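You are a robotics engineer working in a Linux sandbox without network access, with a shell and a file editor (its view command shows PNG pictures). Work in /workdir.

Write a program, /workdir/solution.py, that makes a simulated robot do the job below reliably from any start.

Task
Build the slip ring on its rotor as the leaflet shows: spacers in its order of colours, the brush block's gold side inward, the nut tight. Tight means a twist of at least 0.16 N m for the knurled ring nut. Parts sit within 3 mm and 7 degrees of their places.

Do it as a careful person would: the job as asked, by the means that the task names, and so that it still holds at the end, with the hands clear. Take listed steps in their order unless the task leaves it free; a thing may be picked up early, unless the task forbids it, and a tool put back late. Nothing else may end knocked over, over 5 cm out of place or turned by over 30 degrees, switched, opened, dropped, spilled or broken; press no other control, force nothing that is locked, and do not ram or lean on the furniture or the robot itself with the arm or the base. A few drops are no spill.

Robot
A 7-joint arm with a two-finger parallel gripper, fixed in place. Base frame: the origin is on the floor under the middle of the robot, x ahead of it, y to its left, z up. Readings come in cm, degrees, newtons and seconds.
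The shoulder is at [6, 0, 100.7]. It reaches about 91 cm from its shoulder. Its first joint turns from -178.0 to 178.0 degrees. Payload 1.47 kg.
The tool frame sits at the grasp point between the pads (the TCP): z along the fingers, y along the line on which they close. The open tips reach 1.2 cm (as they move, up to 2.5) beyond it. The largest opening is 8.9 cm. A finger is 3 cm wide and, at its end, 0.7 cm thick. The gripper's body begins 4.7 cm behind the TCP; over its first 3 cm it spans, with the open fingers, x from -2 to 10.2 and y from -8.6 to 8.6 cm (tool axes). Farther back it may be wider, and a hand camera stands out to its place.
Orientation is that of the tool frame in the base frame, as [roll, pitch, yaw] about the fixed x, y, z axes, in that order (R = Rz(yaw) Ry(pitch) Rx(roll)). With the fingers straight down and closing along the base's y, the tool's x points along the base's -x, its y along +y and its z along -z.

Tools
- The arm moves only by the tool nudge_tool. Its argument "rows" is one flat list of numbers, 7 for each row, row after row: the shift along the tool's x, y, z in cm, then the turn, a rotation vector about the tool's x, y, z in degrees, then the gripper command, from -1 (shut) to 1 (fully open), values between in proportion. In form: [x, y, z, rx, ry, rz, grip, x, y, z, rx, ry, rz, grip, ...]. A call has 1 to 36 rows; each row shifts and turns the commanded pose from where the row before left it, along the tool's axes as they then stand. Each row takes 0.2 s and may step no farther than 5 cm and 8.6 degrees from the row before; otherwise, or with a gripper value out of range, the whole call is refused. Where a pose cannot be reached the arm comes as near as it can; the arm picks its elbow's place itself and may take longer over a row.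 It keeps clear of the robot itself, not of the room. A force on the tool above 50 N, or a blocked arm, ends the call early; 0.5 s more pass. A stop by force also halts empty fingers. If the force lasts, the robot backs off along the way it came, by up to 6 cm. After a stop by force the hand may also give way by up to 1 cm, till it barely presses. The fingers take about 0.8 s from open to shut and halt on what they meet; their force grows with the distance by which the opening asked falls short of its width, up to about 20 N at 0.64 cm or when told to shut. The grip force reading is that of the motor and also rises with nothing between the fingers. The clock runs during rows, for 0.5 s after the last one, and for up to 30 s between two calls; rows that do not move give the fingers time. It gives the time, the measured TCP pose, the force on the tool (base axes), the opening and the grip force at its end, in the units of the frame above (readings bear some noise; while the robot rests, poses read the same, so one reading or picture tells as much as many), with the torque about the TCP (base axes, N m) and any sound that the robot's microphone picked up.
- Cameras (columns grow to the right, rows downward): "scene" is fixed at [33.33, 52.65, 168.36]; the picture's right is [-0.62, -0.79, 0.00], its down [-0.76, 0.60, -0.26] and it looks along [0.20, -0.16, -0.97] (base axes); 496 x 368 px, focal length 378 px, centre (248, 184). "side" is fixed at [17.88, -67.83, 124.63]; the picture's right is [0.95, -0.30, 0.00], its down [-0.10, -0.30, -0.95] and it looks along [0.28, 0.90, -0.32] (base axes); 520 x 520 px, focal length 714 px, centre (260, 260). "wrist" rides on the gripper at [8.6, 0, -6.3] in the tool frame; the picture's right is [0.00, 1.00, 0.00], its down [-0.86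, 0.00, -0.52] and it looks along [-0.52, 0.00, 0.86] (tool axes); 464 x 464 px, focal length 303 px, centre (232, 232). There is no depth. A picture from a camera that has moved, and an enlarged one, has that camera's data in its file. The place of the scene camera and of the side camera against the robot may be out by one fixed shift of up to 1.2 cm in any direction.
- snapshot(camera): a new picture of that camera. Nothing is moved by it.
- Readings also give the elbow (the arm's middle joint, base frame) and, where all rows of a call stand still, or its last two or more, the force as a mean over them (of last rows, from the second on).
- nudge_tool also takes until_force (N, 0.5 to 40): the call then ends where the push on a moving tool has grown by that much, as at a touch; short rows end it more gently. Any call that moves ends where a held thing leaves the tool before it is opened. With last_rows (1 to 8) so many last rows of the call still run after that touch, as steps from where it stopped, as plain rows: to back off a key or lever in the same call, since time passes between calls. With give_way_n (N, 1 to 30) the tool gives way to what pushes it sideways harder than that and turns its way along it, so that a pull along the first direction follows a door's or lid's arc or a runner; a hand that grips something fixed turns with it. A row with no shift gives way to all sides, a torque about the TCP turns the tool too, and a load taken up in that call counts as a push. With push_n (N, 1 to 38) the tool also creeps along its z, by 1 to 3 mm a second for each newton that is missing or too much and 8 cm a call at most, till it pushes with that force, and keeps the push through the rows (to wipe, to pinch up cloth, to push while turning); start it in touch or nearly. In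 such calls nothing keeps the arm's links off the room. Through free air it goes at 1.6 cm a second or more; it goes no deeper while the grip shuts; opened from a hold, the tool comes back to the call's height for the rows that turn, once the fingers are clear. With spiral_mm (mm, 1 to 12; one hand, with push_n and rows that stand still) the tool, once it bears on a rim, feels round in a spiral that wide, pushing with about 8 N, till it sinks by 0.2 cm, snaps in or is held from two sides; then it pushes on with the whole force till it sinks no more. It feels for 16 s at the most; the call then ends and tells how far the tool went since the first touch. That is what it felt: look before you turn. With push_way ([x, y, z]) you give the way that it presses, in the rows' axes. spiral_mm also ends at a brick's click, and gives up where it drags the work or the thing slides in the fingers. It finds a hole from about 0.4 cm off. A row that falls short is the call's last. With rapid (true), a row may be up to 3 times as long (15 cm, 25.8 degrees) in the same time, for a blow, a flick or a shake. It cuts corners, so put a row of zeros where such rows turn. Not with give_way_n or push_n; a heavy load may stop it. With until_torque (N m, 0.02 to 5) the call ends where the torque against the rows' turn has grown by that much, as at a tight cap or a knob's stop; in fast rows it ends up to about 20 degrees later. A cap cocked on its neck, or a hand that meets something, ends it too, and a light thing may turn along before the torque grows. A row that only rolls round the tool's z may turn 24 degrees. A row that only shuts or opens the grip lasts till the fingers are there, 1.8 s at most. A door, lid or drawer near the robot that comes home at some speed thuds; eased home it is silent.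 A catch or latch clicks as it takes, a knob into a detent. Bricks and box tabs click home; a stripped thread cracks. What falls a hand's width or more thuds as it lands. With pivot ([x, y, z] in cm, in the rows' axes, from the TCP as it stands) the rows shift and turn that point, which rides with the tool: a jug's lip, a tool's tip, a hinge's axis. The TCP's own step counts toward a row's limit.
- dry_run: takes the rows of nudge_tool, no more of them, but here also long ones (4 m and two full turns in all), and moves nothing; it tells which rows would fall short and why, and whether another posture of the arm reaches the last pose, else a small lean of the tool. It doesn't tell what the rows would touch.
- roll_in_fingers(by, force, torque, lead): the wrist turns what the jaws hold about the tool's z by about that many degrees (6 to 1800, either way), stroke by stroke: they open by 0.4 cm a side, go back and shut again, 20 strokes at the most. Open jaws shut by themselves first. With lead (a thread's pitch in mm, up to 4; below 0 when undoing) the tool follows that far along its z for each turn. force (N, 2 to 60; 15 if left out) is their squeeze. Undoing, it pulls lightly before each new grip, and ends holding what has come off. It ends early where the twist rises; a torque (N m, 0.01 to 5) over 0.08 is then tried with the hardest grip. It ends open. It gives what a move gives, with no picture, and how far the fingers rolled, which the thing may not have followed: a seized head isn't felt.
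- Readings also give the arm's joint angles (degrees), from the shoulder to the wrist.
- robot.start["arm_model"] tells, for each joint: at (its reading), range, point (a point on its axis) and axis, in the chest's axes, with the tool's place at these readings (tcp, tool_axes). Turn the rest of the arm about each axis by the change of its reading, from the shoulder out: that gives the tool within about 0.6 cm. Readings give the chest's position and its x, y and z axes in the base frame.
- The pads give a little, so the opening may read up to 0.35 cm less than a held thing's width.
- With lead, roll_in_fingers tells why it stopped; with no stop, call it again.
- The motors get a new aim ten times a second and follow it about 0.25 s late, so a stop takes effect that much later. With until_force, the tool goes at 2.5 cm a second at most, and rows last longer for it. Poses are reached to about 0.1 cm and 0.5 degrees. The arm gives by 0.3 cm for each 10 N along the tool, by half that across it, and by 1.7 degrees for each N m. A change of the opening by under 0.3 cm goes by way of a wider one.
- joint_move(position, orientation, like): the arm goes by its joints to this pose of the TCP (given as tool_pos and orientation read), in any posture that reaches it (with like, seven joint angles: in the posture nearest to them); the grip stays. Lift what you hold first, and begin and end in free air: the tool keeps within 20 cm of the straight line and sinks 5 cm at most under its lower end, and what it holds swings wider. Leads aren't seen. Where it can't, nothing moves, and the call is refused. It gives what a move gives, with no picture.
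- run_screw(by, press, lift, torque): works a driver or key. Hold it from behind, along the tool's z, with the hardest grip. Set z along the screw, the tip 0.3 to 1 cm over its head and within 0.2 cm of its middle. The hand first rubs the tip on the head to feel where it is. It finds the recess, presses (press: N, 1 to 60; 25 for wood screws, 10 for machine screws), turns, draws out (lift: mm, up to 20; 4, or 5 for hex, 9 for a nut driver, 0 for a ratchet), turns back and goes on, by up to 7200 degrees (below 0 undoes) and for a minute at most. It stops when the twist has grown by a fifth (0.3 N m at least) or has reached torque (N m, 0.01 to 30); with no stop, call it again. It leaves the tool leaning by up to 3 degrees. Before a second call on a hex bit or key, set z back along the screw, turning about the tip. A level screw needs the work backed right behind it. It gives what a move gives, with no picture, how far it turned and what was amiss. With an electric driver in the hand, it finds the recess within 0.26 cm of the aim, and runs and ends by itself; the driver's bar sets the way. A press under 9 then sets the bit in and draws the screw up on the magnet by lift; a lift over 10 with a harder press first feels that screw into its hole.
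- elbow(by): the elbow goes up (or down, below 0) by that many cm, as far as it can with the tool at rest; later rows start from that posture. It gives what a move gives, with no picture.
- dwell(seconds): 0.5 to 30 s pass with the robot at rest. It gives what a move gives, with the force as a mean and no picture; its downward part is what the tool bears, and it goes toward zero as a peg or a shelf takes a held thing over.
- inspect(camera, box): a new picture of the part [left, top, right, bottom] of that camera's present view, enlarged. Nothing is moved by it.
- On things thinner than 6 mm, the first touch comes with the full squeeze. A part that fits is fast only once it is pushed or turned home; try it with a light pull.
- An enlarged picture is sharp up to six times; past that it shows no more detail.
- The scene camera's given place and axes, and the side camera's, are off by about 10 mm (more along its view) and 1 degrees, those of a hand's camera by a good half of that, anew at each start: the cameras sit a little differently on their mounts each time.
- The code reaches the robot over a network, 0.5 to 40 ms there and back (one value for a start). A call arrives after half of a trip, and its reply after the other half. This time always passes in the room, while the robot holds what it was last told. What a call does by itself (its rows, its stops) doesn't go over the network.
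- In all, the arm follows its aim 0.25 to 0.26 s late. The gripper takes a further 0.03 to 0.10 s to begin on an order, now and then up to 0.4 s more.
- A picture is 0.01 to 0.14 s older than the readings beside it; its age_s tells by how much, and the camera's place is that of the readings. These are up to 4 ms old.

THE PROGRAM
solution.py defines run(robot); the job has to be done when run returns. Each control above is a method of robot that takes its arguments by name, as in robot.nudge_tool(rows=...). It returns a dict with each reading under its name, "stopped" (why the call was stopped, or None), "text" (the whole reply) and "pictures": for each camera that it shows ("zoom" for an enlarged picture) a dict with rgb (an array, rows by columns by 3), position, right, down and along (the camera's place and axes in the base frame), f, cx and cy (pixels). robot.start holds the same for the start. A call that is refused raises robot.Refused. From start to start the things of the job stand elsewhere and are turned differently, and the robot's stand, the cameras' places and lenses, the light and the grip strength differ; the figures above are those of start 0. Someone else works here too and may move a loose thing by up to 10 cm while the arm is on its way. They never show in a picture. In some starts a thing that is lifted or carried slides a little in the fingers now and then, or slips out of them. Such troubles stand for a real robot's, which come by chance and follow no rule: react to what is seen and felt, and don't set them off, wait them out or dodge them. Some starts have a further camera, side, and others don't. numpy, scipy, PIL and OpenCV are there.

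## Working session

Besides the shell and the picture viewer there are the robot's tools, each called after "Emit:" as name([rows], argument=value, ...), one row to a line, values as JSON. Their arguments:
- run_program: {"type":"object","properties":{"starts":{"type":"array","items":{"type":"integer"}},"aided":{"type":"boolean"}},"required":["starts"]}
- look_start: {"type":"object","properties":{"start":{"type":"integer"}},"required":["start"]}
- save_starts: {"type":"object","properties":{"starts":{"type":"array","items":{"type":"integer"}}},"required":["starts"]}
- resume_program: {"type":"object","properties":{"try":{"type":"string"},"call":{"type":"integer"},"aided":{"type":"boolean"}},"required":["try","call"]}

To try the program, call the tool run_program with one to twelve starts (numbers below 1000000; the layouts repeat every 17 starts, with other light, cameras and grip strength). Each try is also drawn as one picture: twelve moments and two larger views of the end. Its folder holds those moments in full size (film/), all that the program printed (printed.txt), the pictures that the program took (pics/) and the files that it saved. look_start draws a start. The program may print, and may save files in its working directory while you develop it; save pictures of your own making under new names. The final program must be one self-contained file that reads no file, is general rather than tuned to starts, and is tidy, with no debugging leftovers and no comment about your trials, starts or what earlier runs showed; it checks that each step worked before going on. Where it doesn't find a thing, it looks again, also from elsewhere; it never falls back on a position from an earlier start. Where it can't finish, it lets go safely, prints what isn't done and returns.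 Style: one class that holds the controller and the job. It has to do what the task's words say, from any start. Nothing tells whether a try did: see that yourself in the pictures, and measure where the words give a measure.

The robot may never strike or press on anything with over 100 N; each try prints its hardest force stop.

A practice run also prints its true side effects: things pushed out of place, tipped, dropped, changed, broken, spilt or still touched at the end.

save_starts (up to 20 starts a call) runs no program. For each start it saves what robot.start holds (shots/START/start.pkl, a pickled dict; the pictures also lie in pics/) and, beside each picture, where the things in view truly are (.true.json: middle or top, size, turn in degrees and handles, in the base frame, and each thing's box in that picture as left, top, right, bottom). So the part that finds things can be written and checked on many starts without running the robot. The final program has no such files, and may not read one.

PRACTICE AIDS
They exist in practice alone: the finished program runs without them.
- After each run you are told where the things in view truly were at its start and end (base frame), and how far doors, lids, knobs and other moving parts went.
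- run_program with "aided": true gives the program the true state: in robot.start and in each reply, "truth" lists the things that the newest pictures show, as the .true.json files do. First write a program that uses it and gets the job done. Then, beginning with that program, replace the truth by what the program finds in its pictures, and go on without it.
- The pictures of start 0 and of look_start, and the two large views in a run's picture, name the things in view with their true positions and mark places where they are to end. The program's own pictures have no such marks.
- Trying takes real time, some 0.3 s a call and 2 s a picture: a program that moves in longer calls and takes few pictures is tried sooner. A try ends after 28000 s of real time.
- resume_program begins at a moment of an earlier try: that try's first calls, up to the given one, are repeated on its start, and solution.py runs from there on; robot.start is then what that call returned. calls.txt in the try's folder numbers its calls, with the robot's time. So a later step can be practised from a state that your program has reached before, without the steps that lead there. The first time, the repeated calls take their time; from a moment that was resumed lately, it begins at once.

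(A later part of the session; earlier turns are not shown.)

Emit:
run_program(starts=[8001,8002,8003,8004,8005,8006])

```text
start 8001: the program ran to its end; ended at 731 s after 353 calls; force stops 0; side effects: none; picture: runs/037_start8001/film.png
truly, at the start (base frame, cm): ball bearing middle [69.4, 28.0, 74.5], turned 24.0 degrees; red spacer middle [39.8, 60.9, 74.4], turned -125.0 degrees; brass contact ring middle [66.1, 16.5, 74.4], turned 68.0 degrees; purple spacer middle [35.8, 38.1, 74.4], turned -115.0 degrees; brass contact ring middle [39.0, 46.6, 74.4], turned 46.0 degrees; green spacer middle [59.3, 40.9, 74.4], turned 134.0 degrees; brass contact ring middle [47.6, 45.1, 74.4], turned -82.0 degrees; blue spacer middle [33.6, 43.4, 74.4], turned 45.0 degrees; ball bearing middle [60.1, 32.7, 74.5], turned 91.0 degrees; clear housing middle [66.0, 37.9, 77.9], turned -5.0 degrees; orange brush block middle [60.5, 23.9, 77.7], turned -73.0 degrees; end cover middle [64.5, 4.3, 74.4], turned -45.0 degrees; knurled ring nut middle [52.4, 22.7, 74.6], turned 47.0 degrees
truly, at the end (base frame, cm): ball bearing middle [51.9, 35.0, 83.7], turned 40.0 degrees; red spacer middle [52.0, 35.0, 77.8], turned -149.0 degrees; brass contact ring middle [52.0, 35.0, 82.0], turned 101.0 degrees; purple spacer middle [52.0, 35.0, 79.5], turned -159.0 degrees; brass contact ring middle [52.0, 35.0, 80.3], turned 30.0 degrees; green spacer middle [51.9, 35.0, 81.1], turned -5.0 degrees; brass contact ring middle [52.0, 35.0, 78.6], turned 167.0 degrees; blue spacer middle [51.9, 35.0, 82.8], turned 26.0 degrees; ball bearing middle [52.0, 35.0, 76.9], turned 137.0 degrees; clear housing middle [51.5, 34.6, 80.3], turned -45.0 degrees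; orange brush block middle [50.1, 33.1, 80.5], turned -45.0 degrees; end cover middle [52.0, 35.0, 84.7], turned -12.0 degrees; knurled ring nut middle [52.0, 35.0, 85.8], turned 62.0 degrees; slip ring rotor middle [52.0, 35.0, 80.4], turned -44.0 degrees; brush stand middle [60.5, 23.9, 74.9], turned -73.0 degrees; leaflet middle [71.3, 54.4, 87.3], turned -45.0 degrees
A part has slipped out of the fingers.
The slip ring is built and its nut is tight.

start 8002: the program ran to its end; ended at 732 s after 349 calls; force stops 0; side effects: none; picture: runs/037_start8002/film.png
truly, at the start (base frame, cm): ball bearing middle [46.9, 30.5, 74.5], turned -63.0 degrees; red spacer middle [27.5, 36.9, 74.4], turned 79.0 degrees; brass contact ring middle [31.4, 47.0, 74.4], turned -95.0 degrees; purple spacer middle [23.6, 52.4, 74.4], turned -77.0 degrees; brass contact ring middle [41.5, 21.5, 74.4], turned 73.0 degrees; green spacer middle [35.7, 55.1, 74.4], turned -95.0 degrees; brass contact ring middle [42.2, 43.7, 74.4], turned -170.0 degrees; blue spacer middle [21.2, 44.9, 74.4], turned 69.0 degrees; ball bearing middle [29.6, 27.4, 74.5], turned 94.0 degrees; clear housing middle [61.3, 28.3, 77.9], turned 76.0 degrees; orange brush block middle [54.5, 23.6, 77.7], turned -37.0 degrees; end cover middle [60.5, 16.4, 74.4], turned 94.0 degrees; knurled ring nut middle [48.2, 19.9, 74.6], turned -45.0 degrees; slip ring rotor middle [37.8, 35.0, 80.4], turned -45.0 degrees; leaflet middle [57.2, 54.4, 87.3], turned -45.0 degrees; brush stand middle [54.5, 23.6, 74.9], turned -37.0 degrees
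truly, at the end (base frame, cm): ball bearing middle [37.8, 35.0, 83.7], turned -72.0 degrees; red spacer middle [37.8, 35.0, 77.8], turned 97.0 degrees; brass contact ring middle [37.8, 35.0, 78.6], turned -116.0 degrees; purple spacer middle [37.8, 35.0, 79.5], turned -102.0 degrees; brass contact ring middle [37.8, 35.0, 82.0], turned 86.0 degrees; green spacer middle [37.9, 35.0, 81.1], turned 179.0 degrees; brass contact ring middle [37.8, 35.0, 80.3], turned 157.0 degrees; blue spacer middle [37.8, 35.0, 82.8], turned 43.0 degrees; ball bearing middle [37.8, 35.0, 76.9], turned 57.0 degrees; clear housing middle [37.4, 34.5, 80.3], turned -46.0 degrees; orange brush block middle [36.0, 33.1, 80.5], turned -46.0 degrees; end cover middle [37.9, 35.0, 84.7], turned 123.0 degrees; knurled ring nut middle [37.8, 35.0, 85.8], turned -12.0 degrees; slip ring rotor middle [37.8, 35.0, 80.4], turned -46.0 degrees; brush stand middle [54.4, 23.6, 74.9], turned -36.0 degrees; leaflet middle [57.2, 54.4, 87.3], turned -45.0 degrees
The slip ring is built and its nut is tight.

start 8003: the program ran to its end; ended at 701 s after 331 calls; force stops 0; side effects: none; picture: runs/037_start8003/film.png
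truly, at the start (base frame, cm): ball bearing middle [48.9, 49.3, 74.5], turned -64.0 degrees; red spacer middle [45.9, 23.5, 74.4], turned 113.0 degrees; brass contact ring middle [55.0, 20.8, 74.4], turned -143.0 degrees; purple spacer middle [81.7, 19.3, 74.4], turned -127.0 degrees; brass contact ring middle [32.7, 48.5, 74.4], turned 67.0 degrees; green spacer middle [69.4, 33.6, 74.4], turned 7.0 degrees; brass contact ring middle [38.6, 51.9, 74.4], turned -57.0 degrees; blue spacer middle [59.5, 45.7, 74.4], turned -21.0 degrees; ball bearing middle [66.1, 28.3, 74.5], turned -129.0 degrees; clear housing middle [61.2, 14.6, 77.9], turned -144.0 degrees; orange brush block middle [68.5, 11.7, 77.7], turned -49.0 degrees; end cover middle [44.8, 31.2, 74.4], turned -26.0 degrees; knurled ring nut middle [60.8, 37.6, 74.6], turned 180.0 degrees; slip ring rotor middle [55.5, 31.5, 80.4], turned -45.0 degrees; scrap tray middle [19.4, 55.5, 75.4], turned -45.0 degrees
truly, at the end (base frame, cm): ball bearing middle [55.5, 31.5, 83.7], turned -109.0 degrees; red spacer middle [55.5, 31.5, 77.8], turned 135.0 degrees; brass contact ring middle [55.5, 31.5, 78.6], turned -111.0 degrees; purple spacer middle [55.5, 31.5, 79.5], turned -107.0 degrees; brass contact ring middle [55.5, 31.5, 82.0], turned 38.0 degrees; green spacer middle [55.5, 31.5, 81.1], turned 43.0 degrees; brass contact ring middle [55.5, 31.4, 80.3], turned -82.0 degrees; blue spacer middle [55.5, 31.5, 82.8], turned -26.0 degrees; ball bearing middle [55.5, 31.5, 76.9], turned -123.0 degrees; clear housing middle [55.1, 31.1, 80.3], turned -45.0 degrees; orange brush block middle [53.6, 29.6, 80.5], turned -45.0 degrees; end cover middle [55.5, 31.5, 84.7], turned -141.0 degrees; knurled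 ring nut middle [55.5, 31.5, 85.8], turned 176.0 degrees; slip ring rotor middle [55.5, 31.5, 80.4], turned -43.0 degrees; brush stand middle [68.5, 11.7, 74.9], turned -49.0 degrees; leaflet middle [74.6, 49.9, 87.3], turned -45.0 degrees
The slip ring is built and its nut is tight.

start 8004: the program ran to its end; ended at 673 s after 336 calls; force stops 0; side effects: none; picture: runs/037_start8004/film.png
truly, at the start (base frame, cm): ball bearing middle [54.9, -33.6, 74.5], turned 158.0 degrees; red spacer middle [15.4, -42.8, 74.4], turned 117.0 degrees; brass contact ring middle [24.0, -61.9, 74.4], turned 24.0 degrees; purple spacer middle [39.0, -34.6, 74.4], turned -32.0 degrees; brass contact ring middle [28.4, -58.4, 74.4], turned -132.0 degrees; green spacer middle [24.3, -31.0, 74.4], turned -61.0 degrees; brass contact ring middle [44.5, -39.1, 74.4], turned -7.0 degrees; blue spacer middle [47.4, -29.1, 74.4], turned -24.0 degrees; ball bearing middle [16.2, -50.8, 74.5], turned -149.0 degrees; clear housing middle [36.8, -49.3, 77.9], turned -148.0 degrees; orange brush block middle [15.6, -61.8, 77.7], turned -146.0 degrees; end cover middle [4.1, -59.5, 74.4], turned 153.0 degrees; knurled ring nut middle [6.8, -51.5, 74.6], turned 150.0 degrees; black clamp knob middle [61.9, 2.5, 83.2], turned -135.0 degrees; scrap tray middle [52.0, -8.8, 75.4], turned -135.0 degrees; blue contact lid middle [61.9, 2.5, 81.7], turned -135.0 degrees
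truly, at the end (base frame, cm): ball bearing middle [27.9, -44.9, 83.7], turned -149.0 degrees; red spacer middle [27.9, -44.9, 77.8], turned 133.0 degrees; brass contact ring middle [27.9, -44.9, 80.3], turned 95.0 degrees; purple spacer middle [27.9, -44.9, 79.5], turned -48.0 degrees; brass contact ring middle [27.9, -44.9, 78.6], turned -85.0 degrees; green spacer middle [27.9, -44.9, 81.1], turned -73.0 degrees; brass contact ring middle [27.9, -44.9, 82.0], turned -23.0 degrees; blue spacer middle [27.9, -44.9, 82.8], turned -51.0 degrees; ball bearing middle [27.9, -44.9, 76.9], turned -155.0 degrees; clear housing middle [27.5, -44.5, 80.3], turned -134.0 degrees; orange brush block middle [26.0, -43.1, 80.5], turned -134.0 degrees; end cover middle [27.9, -44.9, 84.7], turned -178.0 degrees; knurled ring nut middle [27.9, -44.9, 85.8], turned -175.0 degrees; slip ring rotor middle [27.9, -44.9, 80.4], turned -134.0 degrees; brush stand middle [15.7, -61.7, 74.9], turned -145.0 degrees; leaflet middle [49.0, -62.0, 87.3], turned -135.0 degrees
The slip ring is built and its nut is tight.

start 8005: the program ran to its end; ended at 712 s after 343 calls; force stops 0; side effects: none; picture: runs/037_start8005/film.png
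truly, at the start (base frame, cm): ball bearing middle [50.4, 51.5, 74.5], turned 4.0 degrees; red spacer middle [40.1, 49.6, 74.4], turned 85.0 degrees; brass contact ring middle [54.6, 46.5, 74.4], turned 70.0 degrees; purple spacer middle [34.2, 45.3, 74.4], turned 112.0 degrees; brass contact ring middle [27.0, 40.6, 74.4], turned -160.0 degrees; green spacer middle [42.9, 32.4, 74.4], turned 48.0 degrees; brass contact ring middle [59.2, 43.8, 74.4], turned 135.0 degrees; blue spacer middle [66.5, 36.2, 74.4], turned -150.0 degrees; ball bearing middle [40.2, 40.8, 74.5], turned -32.0 degrees; clear housing middle [64.3, 12.9, 77.9], turned -73.0 degrees; orange brush block middle [73.7, 29.0, 77.7], turned -13.0 degrees; end cover middle [55.8, 17.8, 74.4], turned 26.0 degrees; knurled ring nut middle [48.2, 26.2, 74.6], turned 131.0 degrees; slip ring rotor middle [52.0, 35.0, 80.4], turned -45.0 degrees
truly, at the end (base frame, cm): ball bearing middle [52.0, 35.0, 83.7], turned -68.0 degrees; red spacer middle [52.0, 35.0, 77.8], turned 70.0 degrees; brass contact ring middle [51.9, 35.0, 78.6], turned 106.0 degrees; purple spacer middle [52.0, 35.0, 79.5], turned 90.0 degrees; brass contact ring middle [52.0, 35.0, 82.0], turned 176.0 degrees; green spacer middle [52.0, 35.0, 81.1], turned 25.0 degrees; brass contact ring middle [52.0, 35.0, 80.3], turned -176.0 degrees; blue spacer middle [52.0, 35.0, 82.8], turned -121.0 degrees; ball bearing middle [52.0, 35.0, 76.9], turned -50.0 degrees; clear housing middle [51.6, 34.6, 80.3], turned -44.0 degrees; orange brush block middle [50.2, 33.1, 80.5], turned -44.0 degrees; end cover middle [52.0, 35.0, 84.7], turned 44.0 degrees; knurled ring nut middle [52.0, 35.0, 85.8], turned -75.0 degrees; slip ring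 rotor middle [52.0, 35.0, 80.4], turned -44.0 degrees; brush stand middle [73.7, 29.0, 74.9], turned -13.0 degrees; leaflet middle [72.0, 52.7, 87.3], turned -43.0 degrees
The slip ring is built and its nut is tight.

start 8006: the program ran to its end; ended at 801 s after 391 calls; force stops 0; side effects: none; picture: runs/037_start8006/film.png
truly, at the start (base frame, cm): ball bearing middle [44.2, 23.1, 74.5], turned 159.0 degrees; red spacer middle [46.1, 51.6, 74.4], turned 64.0 degrees; brass contact ring middle [34.0, 67.8, 74.4], turned 180.0 degrees; purple spacer middle [52.0, 40.6, 74.4], turned 82.0 degrees; brass contact ring middle [49.9, 31.4, 74.4], turned 123.0 degrees; green spacer middle [21.9, 56.9, 74.4], turned -55.0 degrees; brass contact ring middle [28.7, 51.7, 74.4], turned -64.0 degrees; blue spacer middle [31.5, 57.0, 74.4], turned -46.0 degrees; ball bearing middle [16.9, 50.0, 74.5], turned 145.0 degrees; clear housing middle [39.3, 54.8, 77.9], turned -23.0 degrees; orange brush block middle [54.5, 17.6, 77.7], turned -16.0 degrees; end cover middle [34.8, 32.8, 74.4], turned -30.0 degrees; knurled ring nut middle [29.9, 45.0, 74.6], turned 104.0 degrees; scrap tray middle [5.3, 62.6, 75.4], turned -45.0 degrees; black clamp knob middle [-6.0, 72.5, 83.2], turned -45.0 degrees; blue contact lid middle [-6.0, 72.5, 81.7], turned -45.0 degrees
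truly, at the end (base frame, cm): ball bearing middle [41.4, 38.5, 76.9], turned 176.0 degrees; red spacer middle [41.4, 38.5, 77.8], turned 145.0 degrees; brass contact ring middle [41.4, 38.5, 82.0], turned 21.0 degrees; purple spacer middle [41.4, 38.5, 79.5], turned 118.0 degrees; brass contact ring middle [41.4, 38.5, 78.6], turned 129.0 degrees; green spacer middle [41.4, 38.5, 81.1], turned -80.0 degrees; brass contact ring middle [41.3, 38.5, 80.3], turned -82.0 degrees; blue spacer middle [41.4, 38.5, 82.8], turned -21.0 degrees; ball bearing middle [41.4, 38.5, 83.7], turned 118.0 degrees; clear housing middle [41.0, 38.1, 80.3], turned -45.0 degrees; orange brush block middle [39.5, 36.7, 80.5], turned -45.0 degrees; end cover middle [41.3, 38.5, 84.7], turned -70.0 degrees; knurled ring nut middle [41.4, 38.5, 85.8], turned 96.0 degrees; slip ring rotor middle [41.4, 38.5, 80.4], turned -44.0 degrees; brush stand middle [54.5, 17.6, 74.9], turned -16.0 degrees; leaflet middle [60.7, 57.9, 87.3], turned -45.0 degrees
A part has slipped out of the fingers.
The slip ring is built and its nut is tight.
```

```bash
cd /workdir && md5sum solution.py final_b.py && wc -l solution.py
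```

```text
72073ce93951e5ad10ee3f0ef1a07b62  solution.py
72073ce93951e5ad10ee3f0ef1a07b62  final_b.py
1741 solution.py
```

Emit:
run_program(starts=[8007,8008,8009,8010,8011,8012])

```text
start 8007: the program ran to its end; ended at 1497 s after 634 calls; force stops 0; side effects: none; picture: runs/038_start8007/film.png
truly, at the start (base frame, cm): ball bearing middle [48.5, 54.0, 74.5], turned -68.0 degrees; red spacer middle [56.3, 52.7, 74.4], turned -137.0 degrees; brass contact ring middle [58.9, 45.4, 74.4], turned 113.0 degrees; purple spacer middle [46.4, 30.5, 74.4], turned -125.0 degrees; brass contact ring middle [69.1, 54.3, 74.4], turned 53.0 degrees; green spacer middle [65.0, 43.3, 74.4], turned 36.0 degrees; brass contact ring middle [49.8, 39.6, 74.4], turned 134.0 degrees; blue spacer middle [44.6, 47.6, 74.4], turned 29.0 degrees; ball bearing middle [59.0, 61.8, 74.5], turned 29.0 degrees; clear housing middle [63.5, 22.8, 77.9], turned 6.0 degrees; orange brush block middle [57.1, 19.9, 77.7], turned -124.0 degrees; end cover middle [49.3, 11.5, 74.4], turned -76.0 degrees; knurled ring nut middle [50.8, 24.8, 74.6], turned 75.0 degrees; blue lead middle [54.0, -4.9, 74.2]; red lead middle [54.1, -16.0, 74.2]; brush stand middle [57.1, 19.9, 74.9], turned -124.0 degrees
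truly, at the end (base frame, cm): ball bearing middle [56.5, 33.0, 76.9], turned -86.0 degrees; red spacer middle [56.5, 33.0, 77.8], turned -92.0 degrees; brass contact ring middle [56.5, 33.0, 80.3], turned 115.0 degrees; purple spacer middle [56.5, 33.0, 79.5], turned -141.0 degrees; brass contact ring middle [56.5, 33.0, 82.0], turned 45.0 degrees; green spacer middle [56.5, 33.0, 81.1], turned 33.0 degrees; brass contact ring middle [56.5, 33.0, 78.6], turned 159.0 degrees; blue spacer middle [56.5, 33.0, 82.8], turned 12.0 degrees; ball bearing middle [56.5, 33.0, 83.7], turned 12.0 degrees; clear housing middle [55.9, 33.0, 80.3], turned -91.0 degrees; orange brush block middle [53.9, 33.0, 80.5], turned -91.0 degrees; end cover middle [56.5, 33.0, 84.7], turned -58.0 degrees; knurled ring nut middle [56.5, 33.0, 85.8], turned -143.0 degrees; slip ring rotor middle [56.5, 33.0, 80.4], turned -90.0 degrees; brush stand middle [57.3, 19.9, 74.9], turned -125.0 degrees; leaflet middle [83.9, 33.0, 87.3], turned -90.0 degrees
The slip ring is built and its nut is tight.

start 8008: the program ran to its end; ended at 775 s after 372 calls; force stops 0; side effects: none; picture: runs/038_start8008/film.png
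truly, at the start (base frame, cm): ball bearing middle [28.5, 31.4, 74.5], turned 9.0 degrees; red spacer middle [50.6, 30.5, 74.4], turned -163.0 degrees; brass contact ring middle [35.0, 44.3, 74.4], turned 167.0 degrees; purple spacer middle [15.5, 45.1, 74.4], turned -66.0 degrees; brass contact ring middle [48.9, 42.3, 74.4], turned -71.0 degrees; green spacer middle [24.1, 58.3, 74.4], turned 166.0 degrees; brass contact ring middle [20.9, 53.0, 74.4], turned -34.0 degrees; blue spacer middle [29.3, 47.3, 74.4], turned -65.0 degrees; ball bearing middle [14.0, 52.0, 74.5], turned 37.0 degrees; clear housing middle [57.0, 15.3, 77.9], turned 138.0 degrees; orange brush block middle [59.2, 25.5, 77.7], turned -42.0 degrees; end cover middle [39.6, 49.4, 74.4], turned 81.0 degrees; knurled ring nut middle [43.0, 25.4, 74.6], turned -76.0 degrees; slip ring rotor middle [37.8, 35.0, 80.4], turned -45.0 degrees; blue lead middle [62.9, 6.4, 74.2]; brush stand middle [59.2, 25.5, 74.9], turned -42.0 degrees
truly, at the end (base frame, cm): ball bearing middle [37.9, 35.0, 76.9], turned 16.0 degrees; red spacer middle [37.8, 35.0, 77.8], turned -153.0 degrees; brass contact ring middle [37.8, 35.0, 78.6], turned 115.0 degrees; purple spacer middle [37.8, 35.0, 79.5], turned -91.0 degrees; brass contact ring middle [37.8, 35.0, 80.3], turned 22.0 degrees; green spacer middle [37.8, 35.0, 81.1], turned 152.0 degrees; brass contact ring middle [37.9, 35.0, 82.0], turned -61.0 degrees; blue spacer middle [37.8, 35.0, 82.8], turned -83.0 degrees; ball bearing middle [37.8, 35.0, 83.7], turned -6.0 degrees; clear housing middle [37.5, 34.5, 80.3], turned -44.0 degrees; orange brush block middle [36.0, 33.0, 80.5], turned -43.0 degrees; end cover middle [37.8, 35.0, 84.7],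 turned 24.0 degrees; knurled ring nut middle [37.8, 35.0, 85.8], turned -55.0 degrees; slip ring rotor middle [37.8, 35.0, 80.4], turned -44.0 degrees; brush stand middle [59.2, 25.5, 74.9], turned -42.0 degrees; leaflet middle [57.2, 54.4, 87.3], turned -45.0 degrees
The slip ring is built and its nut is tight.

start 8009: the program ran to its end; ended at 692 s after 340 calls; force stops 0; side effects: none; picture: runs/038_start8009/film.png
truly, at the start (base frame, cm): ball bearing middle [25.9, 59.2, 74.5], turned 94.0 degrees; red spacer middle [25.4, 40.0, 74.4], turned -141.0 degrees; brass contact ring middle [33.2, 46.4, 74.4], turned -157.0 degrees; purple spacer middle [53.2, 39.9, 74.4], turned -168.0 degrees; brass contact ring middle [29.8, 51.5, 74.4], turned -120.0 degrees; green spacer middle [22.5, 45.3, 74.4], turned -83.0 degrees; brass contact ring middle [34.7, 54.9, 74.4], turned 116.0 degrees; blue spacer middle [40.1, 50.4, 74.4], turned -2.0 degrees; ball bearing middle [43.0, 21.9, 74.5], turned -102.0 degrees; clear housing middle [61.2, 34.6, 77.9], turned -44.0 degrees; orange brush block middle [52.6, 25.5, 77.7], turned -54.0 degrees; end cover middle [63.9, 20.9, 74.4], turned -8.0 degrees; knurled ring nut middle [55.8, 16.5, 74.6], turned 162.0 degrees; scrap tray middle [5.3, 62.6, 75.4], turned -45.0 degrees; slip ring rotor middle [41.4, 38.5, 80.4], turned -45.0 degrees; black clamp knob middle [-6.0, 72.5, 83.2], turned -45.0 degrees
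truly, at the end (base frame, cm): ball bearing middle [41.4, 38.5, 83.7], turned 81.0 degrees; red spacer middle [41.4, 38.5, 77.8], turned 175.0 degrees; brass contact ring middle [41.3, 38.5, 78.6], turned 160.0 degrees; purple spacer middle [41.4, 38.5, 79.5], turned 127.0 degrees; brass contact ring middle [41.4, 38.5, 80.3], turned -137.0 degrees; green spacer middle [41.4, 38.5, 81.1], turned -105.0 degrees; brass contact ring middle [41.4, 38.5, 82.0], turned -47.0 degrees; blue spacer middle [41.4, 38.5, 82.8], turned -11.0 degrees; ball bearing middle [41.4, 38.5, 76.9], turned -115.0 degrees; clear housing middle [41.0, 38.0, 80.3], turned -45.0 degrees; orange brush block middle [39.5, 36.6, 80.5], turned -45.0 degrees; end cover middle [41.4, 38.5, 84.7], turned 40.0 degrees; knurled ring nut middle [41.4, 38.5, 85.8], turned -165.0 degrees; slip ring rotor middle [41.4, 38.5, 80.4], turned -44.0 degrees; brush stand middle [52.7, 25.4, 74.9], turned -54.0 degrees; leaflet middle [60.7, 57.9, 87.3], turned -45.0 degrees
The slip ring is built and its nut is tight.

start 8010: the program ran to its end; ended at 804 s after 369 calls; force stops 0; side effects: none; picture: runs/038_start8010/film.png
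truly, at the start (base frame, cm): ball bearing middle [18.7, 53.0, 74.5], turned 135.0 degrees; red spacer middle [29.8, 55.9, 74.4], turned 64.0 degrees; brass contact ring middle [27.9, 45.4, 74.4], turned 170.0 degrees; purple spacer middle [55.0, 15.0, 74.4], turned -116.0 degrees; brass contact ring middle [36.0, 61.3, 74.4], turned -113.0 degrees; green spacer middle [54.4, 42.7, 74.4], turned 8.0 degrees; brass contact ring middle [40.9, 44.7, 74.4], turned 67.0 degrees; blue spacer middle [24.9, 36.9, 74.4], turned -138.0 degrees; ball bearing middle [41.9, 19.6, 74.5], turned 23.0 degrees; clear housing middle [59.3, 36.4, 77.9], turned 92.0 degrees; orange brush block middle [55.8, 25.5, 77.7], turned -82.0 degrees; end cover middle [37.7, 28.7, 74.4], turned 85.0 degrees; knurled ring nut middle [50.5, 11.4, 74.6], turned 67.0 degrees; slip ring rotor middle [44.9, 35.0, 80.4], turned -45.0 degrees; brush stand middle [55.8, 25.5, 74.9], turned -82.0 degrees; leaflet middle [63.4, 54.4, 87.3], turned -44.0 degrees
truly, at the end (base frame, cm): ball bearing middle [44.9, 35.0, 83.7], turned 51.0 degrees; red spacer middle [44.9, 35.0, 77.8], turned 40.0 degrees; brass contact ring middle [44.9, 35.0, 80.3], turned 150.0 degrees; purple spacer middle [44.9, 35.0, 79.5], turned -95.0 degrees; brass contact ring middle [44.9, 35.0, 82.0], turned -134.0 degrees; green spacer middle [44.9, 35.0, 81.1], turned -84.0 degrees; brass contact ring middle [44.9, 35.0, 78.6], turned 65.0 degrees; blue spacer middle [44.9, 35.0, 82.8], turned -160.0 degrees; ball bearing middle [44.9, 35.0, 76.9], turned 32.0 degrees; clear housing middle [44.5, 34.6, 80.3], turned -45.0 degrees; orange brush block middle [43.0, 33.2, 80.5], turned -45.0 degrees; end cover middle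 [44.9, 35.0, 84.7], turned 34.0 degrees; knurled ring nut middle [44.9, 35.0, 85.8], turned 87.0 degrees; slip ring rotor middle [44.9, 35.0, 80.4], turned -45.0 degrees; brush stand middle [55.7, 25.5, 74.9], turned -83.0 degrees; leaflet middle [63.4, 54.4, 87.3], turned -44.0 degrees
A part has slipped out of the fingers.
The slip ring is built and its nut is tight.

start 8011: the program ran to its end; ended at 690 s after 342 calls; force stops 0; side effects: none; picture: runs/038_start8011/film.png
truly, at the start (base frame, cm): ball bearing middle [14.5, 55.2, 74.5], turned -157.0 degrees; red spacer middle [33.1, 42.2, 74.4], turned -121.0 degrees; brass contact ring middle [37.5, 38.1, 74.4], turned 111.0 degrees; purple spacer middle [34.2, 70.8, 74.4], turned 17.0 degrees; brass contact ring middle [31.7, 65.1, 74.4], turned -67.0 degrees; green spacer middle [40.3, 62.7, 74.4], turned -16.0 degrees; brass contact ring middle [48.2, 52.8, 74.4], turned -60.0 degrees; blue spacer middle [44.1, 57.8, 74.4], turned -145.0 degrees; ball bearing middle [32.0, 34.9, 74.5], turned -160.0 degrees; clear housing middle [65.3, 35.3, 77.9], turned 8.0 degrees; orange brush block middle [54.2, 34.9, 77.7], turned -21.0 degrees; end cover middle [23.7, 48.9, 74.4], turned 60.0 degrees; knurled ring nut middle [43.8, 28.9, 74.6], turned -147.0 degrees; blue lead middle [66.5, 17.0, 74.2]; brush stand middle [54.2, 34.9, 74.9], turned -21.0 degrees
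truly, at the end (base frame, cm): ball bearing middle [41.4, 45.6, 83.7], turned 175.0 degrees; red spacer middle [41.4, 45.6, 77.8], turned 164.0 degrees; brass contact ring middle [41.4, 45.6, 80.3], turned 63.0 degrees; purple spacer middle [41.4, 45.6, 79.5], turned 24.0 degrees; brass contact ring middle [41.4, 45.6, 82.0], turned -82.0 degrees; green spacer middle [41.4, 45.6, 81.1], turned -54.0 degrees; brass contact ring middle [41.4, 45.6, 78.6], turned -104.0 degrees; blue spacer middle [41.3, 45.6, 82.8], turned 178.0 degrees; ball bearing middle [41.4, 45.6, 76.9], turned 179.0 degrees; clear housing middle [41.0, 45.2, 80.3], turned -44.0 degrees; orange brush block middle [39.6, 43.8, 80.5], turned -44.0 degrees; end cover middle [41.4, 45.6, 84.7], turned 45.0 degrees; knurled ring nut middle [41.4, 45.6, 85.8], turned -123.0 degrees; slip ring rotor middle [41.4, 45.6, 80.4], turned -43.0 degrees; brush stand middle [54.1, 34.9, 74.9], turned -21.0 degrees; leaflet middle [60.7, 63.5, 87.3], turned -45.0 degrees
The slip ring is built and its nut is tight.

start 8012: the program ran to its end; ended at 734 s after 362 calls; force stops 0; side effects: none; picture: runs/038_start8012/film.png
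truly, at the start (base frame, cm): ball bearing middle [18.9, 55.8, 74.5], turned -164.0 degrees; red spacer middle [32.7, 39.0, 74.4], turned -90.0 degrees; brass contact ring middle [40.2, 74.7, 74.4], turned 14.0 degrees; purple spacer middle [53.3, 49.2, 74.4], turned 19.0 degrees; brass contact ring middle [32.7, 60.4, 74.4], turned 89.0 degrees; green spacer middle [58.9, 45.6, 74.4], turned -123.0 degrees; brass contact ring middle [32.2, 48.0, 74.4], turned 154.0 degrees; blue spacer middle [35.6, 67.8, 74.4], turned 51.0 degrees; ball bearing middle [41.6, 52.4, 74.5], turned -27.0 degrees; clear housing middle [50.8, 26.9, 77.9], turned -140.0 degrees; orange brush block middle [62.9, 31.8, 77.7], turned -15.0 degrees; end cover middle [56.1, 15.8, 74.4], turned 131.0 degrees; knurled ring nut middle [56.5, 35.6, 74.6], turned -61.0 degrees; slip ring rotor middle [44.9, 42.1, 80.4], turned -45.0 degrees
truly, at the end (base frame, cm): ball bearing middle [44.9, 42.0, 83.7], turned 168.0 degrees; red spacer middle [44.9, 42.0, 77.8], turned -98.0 degrees; brass contact ring middle [44.9, 42.1, 82.0], turned 27.0 degrees; purple spacer middle [44.9, 42.0, 79.5], turned 71.0 degrees; brass contact ring middle [44.9, 42.0, 80.3], turned 71.0 degrees; green spacer middle [44.9, 42.1, 81.1], turned -55.0 degrees; brass contact ring middle [44.9, 42.0, 78.6], turned 141.0 degrees; blue spacer middle [44.9, 42.1, 82.8], turned 34.0 degrees; ball bearing middle [44.9, 42.0, 76.9], turned -48.0 degrees; clear housing middle [44.5, 41.6, 80.3], turned -45.0 degrees; orange brush block middle [43.1, 40.2, 80.5], turned -45.0 degrees; end cover middle [44.9, 42.1, 84.7], turned 162.0 degrees; knurled ring nut middle [44.9, 42.1, 85.8], turned -94.0 degrees; slip ring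 rotor middle [44.9, 42.1, 80.4], turned -44.0 degrees; brush stand middle [62.9, 31.8, 74.9], turned -15.0 degrees; leaflet middle [64.3, 61.4, 87.3], turned -45.0 degrees
The slip ring is built and its nut is tight.
```

View /workdir/runs/038_start8007/film.png

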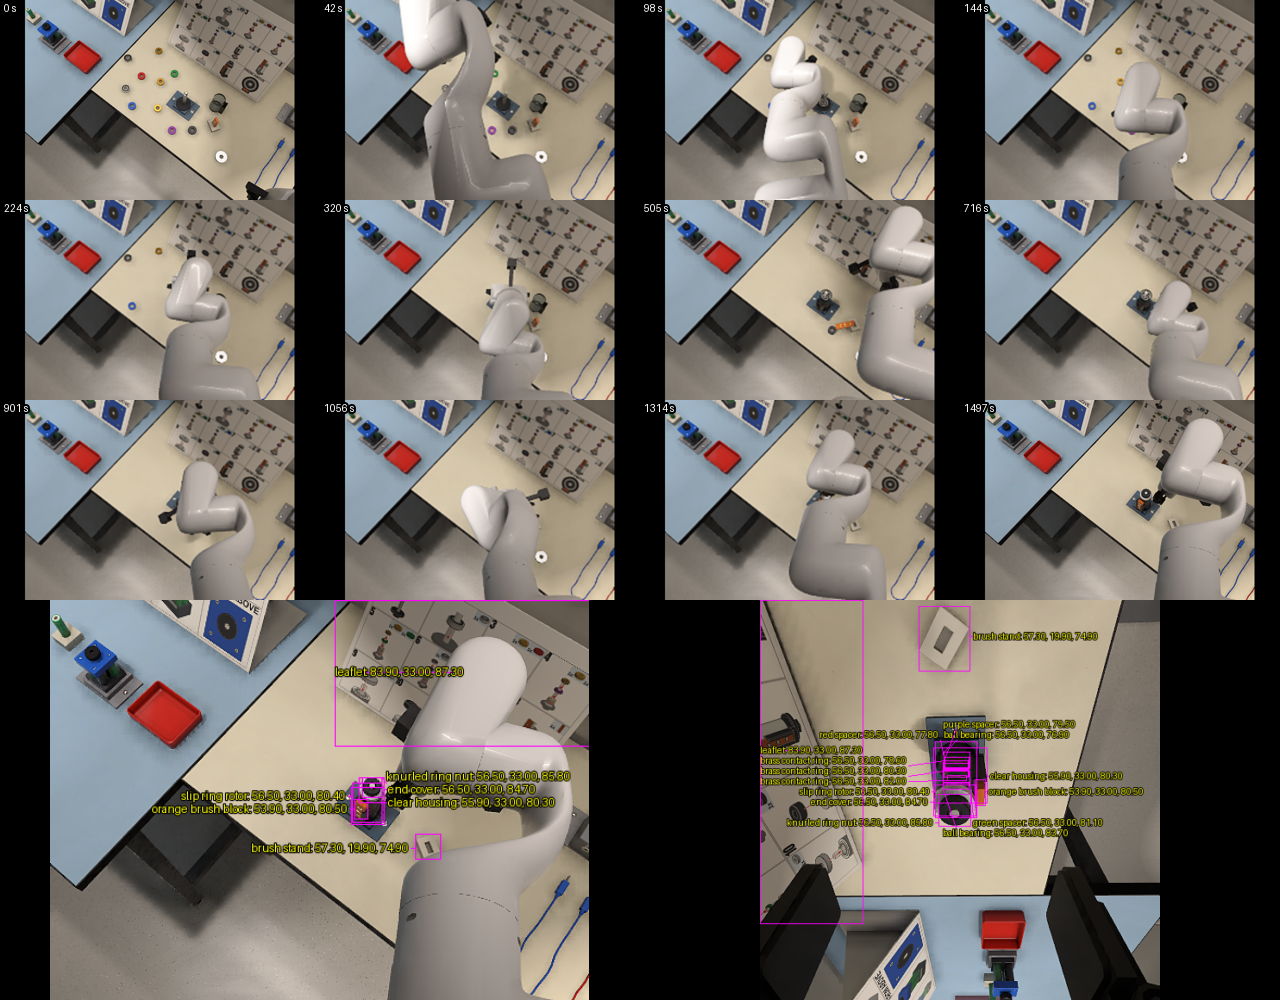

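```bash
cd /workdir && ls runs/038_start8007; cat runs/038_start8007/printed.txt; wc -l runs/038_start8007/calls.txt; head -5 runs/038_start8007/calls.txt | cut -c1-250; ls runs/038_start8007/pics | wc -l; ls runs/038_start8008/pics | wc -l
```

```text
calls.txt
film
film.png
pics
printed.txt
solution.py
The slip ring is built and its nut is tight.
634 runs/038_start8007/calls.txt
1 0.7 s nudge_tool
2 5.5 s nudge_tool
3 5.5 s snapshot
4 7.6 s nudge_tool
5 7.6 s snapshot
328
170
```

```bash
cd /workdir && ls runs/038_start8007/film; awk '$2>380 && $2<720' runs/038_start8007/calls.txt | tr '\n' ';' | cut -c1-5000; echo; ls runs/038_start8007/pics | tr '\n' ' ' | cut -c1-6000
```

```text
00_0s.png
01_42s.png
02_98s.png
03_144s.png
04_224s.png
05_320s.png
06_505s.png
07_716s.png
08_901s.png
09_1056s.png
10_1314s.png
11_1497s.png
246 380.9 s nudge_tool;247 380.9 s inspect;248 388.6 s nudge_tool;249 388.6 s inspect;250 396.5 s nudge_tool;251 396.5 s inspect;252 404.4 s nudge_tool;253 404.4 s inspect;254 412.7 s nudge_tool;255 413.4 s nudge_tool;256 413.4 s inspect;257 421.1 s nudge_tool;258 421.1 s inspect;259 429.5 s nudge_tool;260 429.5 s inspect;261 435.2 s nudge_tool;262 435.2 s snapshot;263 438.3 s nudge_tool;264 438.3 s inspect;265 439.6 s nudge_tool;266 440.4 s nudge_tool;267 441.9 s nudge_tool;268 443.0 s nudge_tool;269 444.5 s nudge_tool;270 446.2 s nudge_tool;271 448.5 s nudge_tool;272 448.5 s inspect;273 449.4 s nudge_tool;274 452.2 s nudge_tool;275 453.3 s nudge_tool;276 454.0 s nudge_tool;277 454.0 s inspect;278 454.8 s nudge_tool;279 457.5 s nudge_tool;280 458.6 s nudge_tool;281 460.1 s nudge_tool;282 460.1 s inspect;283 460.9 s nudge_tool;284 463.6 s nudge_tool;285 464.7 s nudge_tool;286 466.2 s nudge_tool;287 471.6 s nudge_tool;288 472.3 s nudge_tool;289 475.4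 s nudge_tool;290 476.3 s nudge_tool;291 477.6 s nudge_tool;292 483.3 s nudge_tool;293 483.3 s inspect;294 491.1 s nudge_tool;295 491.1 s inspect;296 495.9 s nudge_tool;297 495.9 s snapshot;298 498.4 s nudge_tool;299 498.4 s snapshot;300 500.2 s nudge_tool;301 500.3 s snapshot;302 504.5 s nudge_tool;303 504.5 s inspect;304 512.3 s nudge_tool;305 512.3 s inspect;306 521.4 s nudge_tool;307 522.1 s nudge_tool;308 522.1 s inspect;309 529.8 s nudge_tool;310 529.8 s inspect;311 535.7 s nudge_tool;312 535.7 s snapshot;313 537.8 s nudge_tool;314 537.8 s snapshot;315 539.5 s nudge_tool;316 539.6 s snapshot;317 541.3 s nudge_tool;318 541.3 s snapshot;319 546.6 s nudge_tool;320 546.6 s inspect;321 554.4 s nudge_tool;322 554.4 s inspect;323 555.9 s elbow;324 562.6 s nudge_tool;325 562.6 s inspect;326 563.4 s elbow;327 571.1 s nudge_tool;328 571.1 s inspect;329 579.5 s nudge_tool;330 581.1 s nudge_tool;331 581.1 s inspect;332 588.8 s nudge_tool;333 588.9 s inspect;334 593.4 s nudge_tool;335 593.4 s snapshot;336 594.4 s elbow;337 596.3 s nudge_tool;338 596.3 s snapshot;339 598.5 s nudge_tool;340 598.5 s snapshot;341 600.5 s nudge_tool;342 600.6 s snapshot;343 605.2 s nudge_tool;344 605.2 s inspect;345 613.0 s nudge_tool;346 613.0 s inspect;347 618.1 s nudge_tool;348 618.1 s snapshot;349 621.6 s nudge_tool;350 621.6 s snapshot;351 628.0 s nudge_tool;352 628.0 s snapshot;353 635.5 s nudge_tool;354 635.5 s inspect;355 643.2 s nudge_tool;356 643.2 s inspect;357 648.6 s nudge_tool;358 654.1 s nudge_tool;359 654.9 s nudge_tool;360 656.4 s nudge_tool;361 657.5 s nudge_tool;362 663.2 s nudge_tool;363 663.9 s nudge_tool;364 669.0 s nudge_tool;365 669.7 s nudge_tool;366 673.8 s nudge_tool;367 674.7 s nudge_tool;368 676.6 s nudge_tool;369 677.3 s nudge_tool;370 679.9 s nudge_tool;371 679.9 s snapshot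;372 683.4 s nudge_tool;373 683.4 s snapshot;374 689.7 s nudge_tool;375 689.8 s snapshot;376 697.5 s nudge_tool;377 697.5 s inspect;378 705.2 s nudge_tool;379 705.2 s inspect;380 710.9 s nudge_tool;381 716.5 s nudge_tool;382 717.2 s nudge_tool;383 718.7 s nudge_tool;384 719.6 s nudge_tool;

000_scene.json 000_scene.png 000_side.json 000_side.png 000_wrist.json 000_wrist.png 004_wrist.json 004_wrist.png 006_wrist.json 006_wrist.png 009_wrist.json 009_wrist.png 011_wrist.json 011_wrist.png 012_zoom.json 012_zoom.png 014_wrist.json 014_wrist.png 015_zoom.json 015_zoom.png 018_wrist.json 018_wrist.png 019_zoom.json 019_zoom.png 023_wrist.json 023_wrist.png 024_zoom.json 024_zoom.png 027_wrist.json 027_wrist.png 028_zoom.json 028_zoom.png 031_zoom.json 031_zoom.png 033_zoom.json 033_zoom.png 036_wrist.json 036_wrist.png 038_zoom.json 038_zoom.png 047_zoom.json 047_zoom.png 057_zoom.json 057_zoom.png 059_wrist.json 059_wrist.png 062_zoom.json 062_zoom.png 064_wrist.json 064_wrist.png 066_wrist.json 066_wrist.png 069_zoom.json 069_zoom.png 077_zoom.json 077_zoom.png 087_zoom.json 087_zoom.png 089_wrist.json 089_wrist.png 092_zoom.json 092_zoom.png 100_zoom.json 100_zoom.png 109_zoom.json 109_zoom.png 112_wrist.json 112_wrist.png 114_zoom.json 114_zoom.png 124_zoom.json 124_zoom.png 134_zoom.json 134_zoom.png 136_wrist.json 136_wrist.png 139_zoom.json 139_zoom.png 146_zoom.json 146_zoom.png 156_zoom.json 156_zoom.png 158_wrist.json 158_wrist.png 160_zoom.json 160_zoom.png 168_zoom.json 168_zoom.png 181_zoom.json 181_zoom.png 183_wrist.json 183_wrist.png 186_zoom.json 186_zoom.png 193_zoom.json 193_zoom.png 203_zoom.json 203_zoom.png 205_wrist.json 205_wrist.png 208_zoom.json 208_zoom.png 217_zoom.json 217_zoom.png 226_zoom.json 226_zoom.png 228_wrist.json 228_wrist.png 230_wrist.json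 230_wrist.png 232_wrist.json 232_wrist.png 234_wrist.json 234_wrist.png 237_zoom.json 237_zoom.png 244_zoom.json 244_zoom.png 257_zoom.json 257_zoom.png 259_zoom.json 259_zoom.png 262_zoom.json 262_zoom.png 264_wrist.json 264_wrist.png 266_zoom.json 266_zoom.png 274_zoom.json 274_zoom.png 284_zoom.json 284_zoom.png 286_zoom.json 286_zoom.png 288_zoom.json 288_zoom.png 291_zoom.json 291_zoom.png 294_zoom.json 294_zoom.png 296_zoom.json 296_zoom.png 299_zoom.json 299_zoom.png 301_wrist.json 301_wrist.png 303_zoom.json 303_zoom.png 311_zoom.json 311_zoom.png 317_zoom.json 317_zoom.png 322_zoom.json 322_zoom.png 334_zoom.json 334_zoom.png 336_zoom.json 336_zoom.png 338_wrist.json 338_wrist.png 340_wrist.json 340_wrist.png 342_wrist.json 342_wrist.png 345_zoom.json 345_zoom.png 347_zoom.json 347_zoom.png 350_zoom.json 350_zoom.png 352_zoom.json 352_zoom.png 355_wrist.json 355_wrist.png 357_wrist.json 357_wrist.png 359_wrist.json 359_wrist.png 361_wrist.json 361_wrist.png 363_zoom.json 363_zoom.png 365_zoom.json 365_zoom.png 368_zoom.json 368_zoom.png 372_zoom.json 372_zoom.png 375_zoom.json 375_zoom.png 377_zoom.json 377_zoom.png 379_wrist.json 379_wrist.png 382_wrist.json 382_wrist.png 384_wrist.json 384_wrist.png 386_wrist.json 386_wrist.png 389_zoom.json 389_zoom.png 391_zoom.json 391_zoom.png 393_wrist.json 393_wrist.png 395_wrist.json 395_wrist.png 397_wrist.json 397_wrist.png 399_zoom.json 399_zoom.png 402_zoom.json 402_zoom.png 418_wrist.json 418_wrist.png 420_wrist.json 420_wrist.png 422_wrist.json 422_wrist.png 424_zoom.json 424_zoom.png 426_zoom.json 426_zoom.png 442_wrist.json 442_wrist.png 444_wrist.json 444_wrist.png 446_wrist.json 446_wrist.png 449_zoom.json 449_zoom.png 451_zoom.json 451_zoom.png 467_wrist.json 467_wrist.png 469_wrist.json 469_wrist.png 471_wrist.json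 471_wrist.png 473_zoom.json 473_zoom.png 475_zoom.json 475_zoom.png 491_wrist.json 491_wrist.png 493_wrist.json 493_wrist.png 495_wrist.json 495_wrist.png 498_zoom.json 498_zoom.png 500_zoom.json 500_zoom.png 516_wrist.json 516_wrist.png 518_wrist.json 518_wrist.png 520_wrist.json 520_wrist.png 522_zoom.json 522_zoom.png 524_zoom.json 524_zoom.png 541_wrist.json 541_wrist.png 543_wrist.json 543_wrist.png 545_wrist.json 545_wrist.png 547_zoom.json 547_zoom.png 549_zoom.json 549_zoom.png 567_wrist.json 567_wrist.png 569_wrist.json 569_wrist.png 572_wrist.json 572_wrist.png 574_zoom.json 574_zoom.png 577_zoom.json 577_zoom.png 593_wrist.json 593_wrist.png 595_wrist.json 595_wrist.png 597_wrist.json 597_wrist.png 600_zoom.json 600_zoom.png 602_zoom.json 602_zoom.png 604_zoom.json 604_zoom.png 606_zoom.json 606_zoom.png 608_wrist.json 608_wrist.png 610_zoom.json 610_zoom.png 618_zoom.json 618_zoom.png 627_zoom.json 627_zoom.png 630_zoom.json 630_zoom.png 632_wrist.json 632_wrist.png 634_zoom.json 634_zoom.png 641_zoom.json 641_zoom.png 649_zoom.json 649_zoom.png 651_wrist.json 651_wrist.png 653_zoom.json 653_zoom.png 660_zoom.json 660_zoom.png 690_zoom.json 690_zoom.png 692_zoom.json 692_zoom.png 694_zoom.json 694_zoom.png 
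```

```bash
cd /workdir && grep -n "    def " src/job.py
```

```text
50:    def __init__(self, robot):
69:    def read(self, reply):
80:    def bearing(self, point):
83:    def unwound(self, position, yaw):
88:    def nudge(self, steps, **options):
98:    def move(self, position, yaw=None, tilt=None, step=3.0, **options):
119:    def settle(self, position, yaw, tilt, within=0.07):
127:    def lower(self, position, yaw, tilt, force=5, step=0.25):
134:    def set_opening(self, opening):
138:    def cruise_height(self, tilt):
146:    def rise(self):
152:    def travel(self, position, yaw, tilt):
175:    def spot(self, back, left):
179:    def stretch(self, position, yaw, tilt):
186:    def reaches(self, position, yaw, tilt):
189:    def strain(self, position, yaw):
193:    def credible(self, thing, target):
200:    def clearance(self, points, target=None):
225:    def plan(self, place, options, gap, target=None):
242:    def picture(self, point=None, half=None):
257:    def camera(self):
263:    def aim(self, point, side, tilt, distance):
265:        def place(yaw, lean):
279:    def find_rotor(self):
297:    def calibrate_camera(self, views):
321:    def overview(self, left, back=-3, distance=40):
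324:    def read_order(self):
344:    def on_bench(self, sighting):
354:    def notice(self, views):
370:    def listed(self, at, within=2.4):
373:    def forget(self, thing, alike=False):
377:    def search(self, near=None):
384:    def take_listed(self, kind, take):
397:    def fetch(self, kind, take):
410:    def approach(self, thing, pose, width, above):
421:    def grasp(self, pose, width, origin, spin=0.0):
437:    def leave_edge(self):
451:    def holds(self):
454:    def release(self):
459:    def set_down(self, at, yaw):
469:    def put_back(self):
475:    def held_pose(self, p):
480:    def fit_held(self, shape, middle, half, turn):
495:    def see_held(self, shape, middle, half, turn, least):
511:    def carrying_pose(self, origin, yaw):
515:    def insert(self, mouth, depth, yaw, look):
537:    def push_home(self, bottom):
543:    def press(self, position, yaw, gap):
552:    def draw_clear(self, middle, target=None):
572:    def ring_grasp(self, thing):
585:    def take_ring(self, thing):
611:    def put_ring(self, kind):
624:    def ring_lift(self, kind):
641:    def seat_ring(self, kind):
655:    def measure(self, shape, middle, seeds, spread, slack, pose_of=standing, least=0.45, turned=0):
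674:    def measure_housing(self, shape, at, heights):
678:    def tall_grasp(self, target, p, width, height, offset, turns):
683:        def place(yaw, tilt):
691:    def take_tall(self, thing, shape, p, pose, width, above):
704:    def housing_grasp(self, target, p):
708:    def take_housing(self, thing):
715:    def see_housing(self):
720:    def housing_turn(self):
724:    def true_up_housing(self, look):
743:    def put_housing(self, _):
750:    def seat_housing(self, _):
756:    def take_block(self, thing):
780:    def block_lift(self):
800:    def put_block(self, _):
809:    def seat_block(self, _):
824:    def grip_nut(self):
836:    def seat_nut(self, kind):
861:    def fallen_pose(self, kind, p, views, floor):
874:    def measure_fallen(self, kind, at):
885:        def look(turned):
898:    def measure_perched(self, kind):
916:    def likely_places(self, kind, near, views):
927:    def fallen_poses(self, kind, near):
941:    def find_fallen(self, kind, near, missed):
950:    def fallen_grasp(self, kind, grip, width, way, lean):
957:        def upright_tilt(yaw, tilt):
969:    def take_fallen(self, kind, pose):
998:    def set_upright(self, kind, hold):
1005:        def lies_well(at, yaw):
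1010:        def cost(at):
1025:    def retrieve(self, kind, near):
1046:    def survey(self):
1054:    def add(self, kind):
1079:    def withdraw(self):
1086:    def run(self):
```

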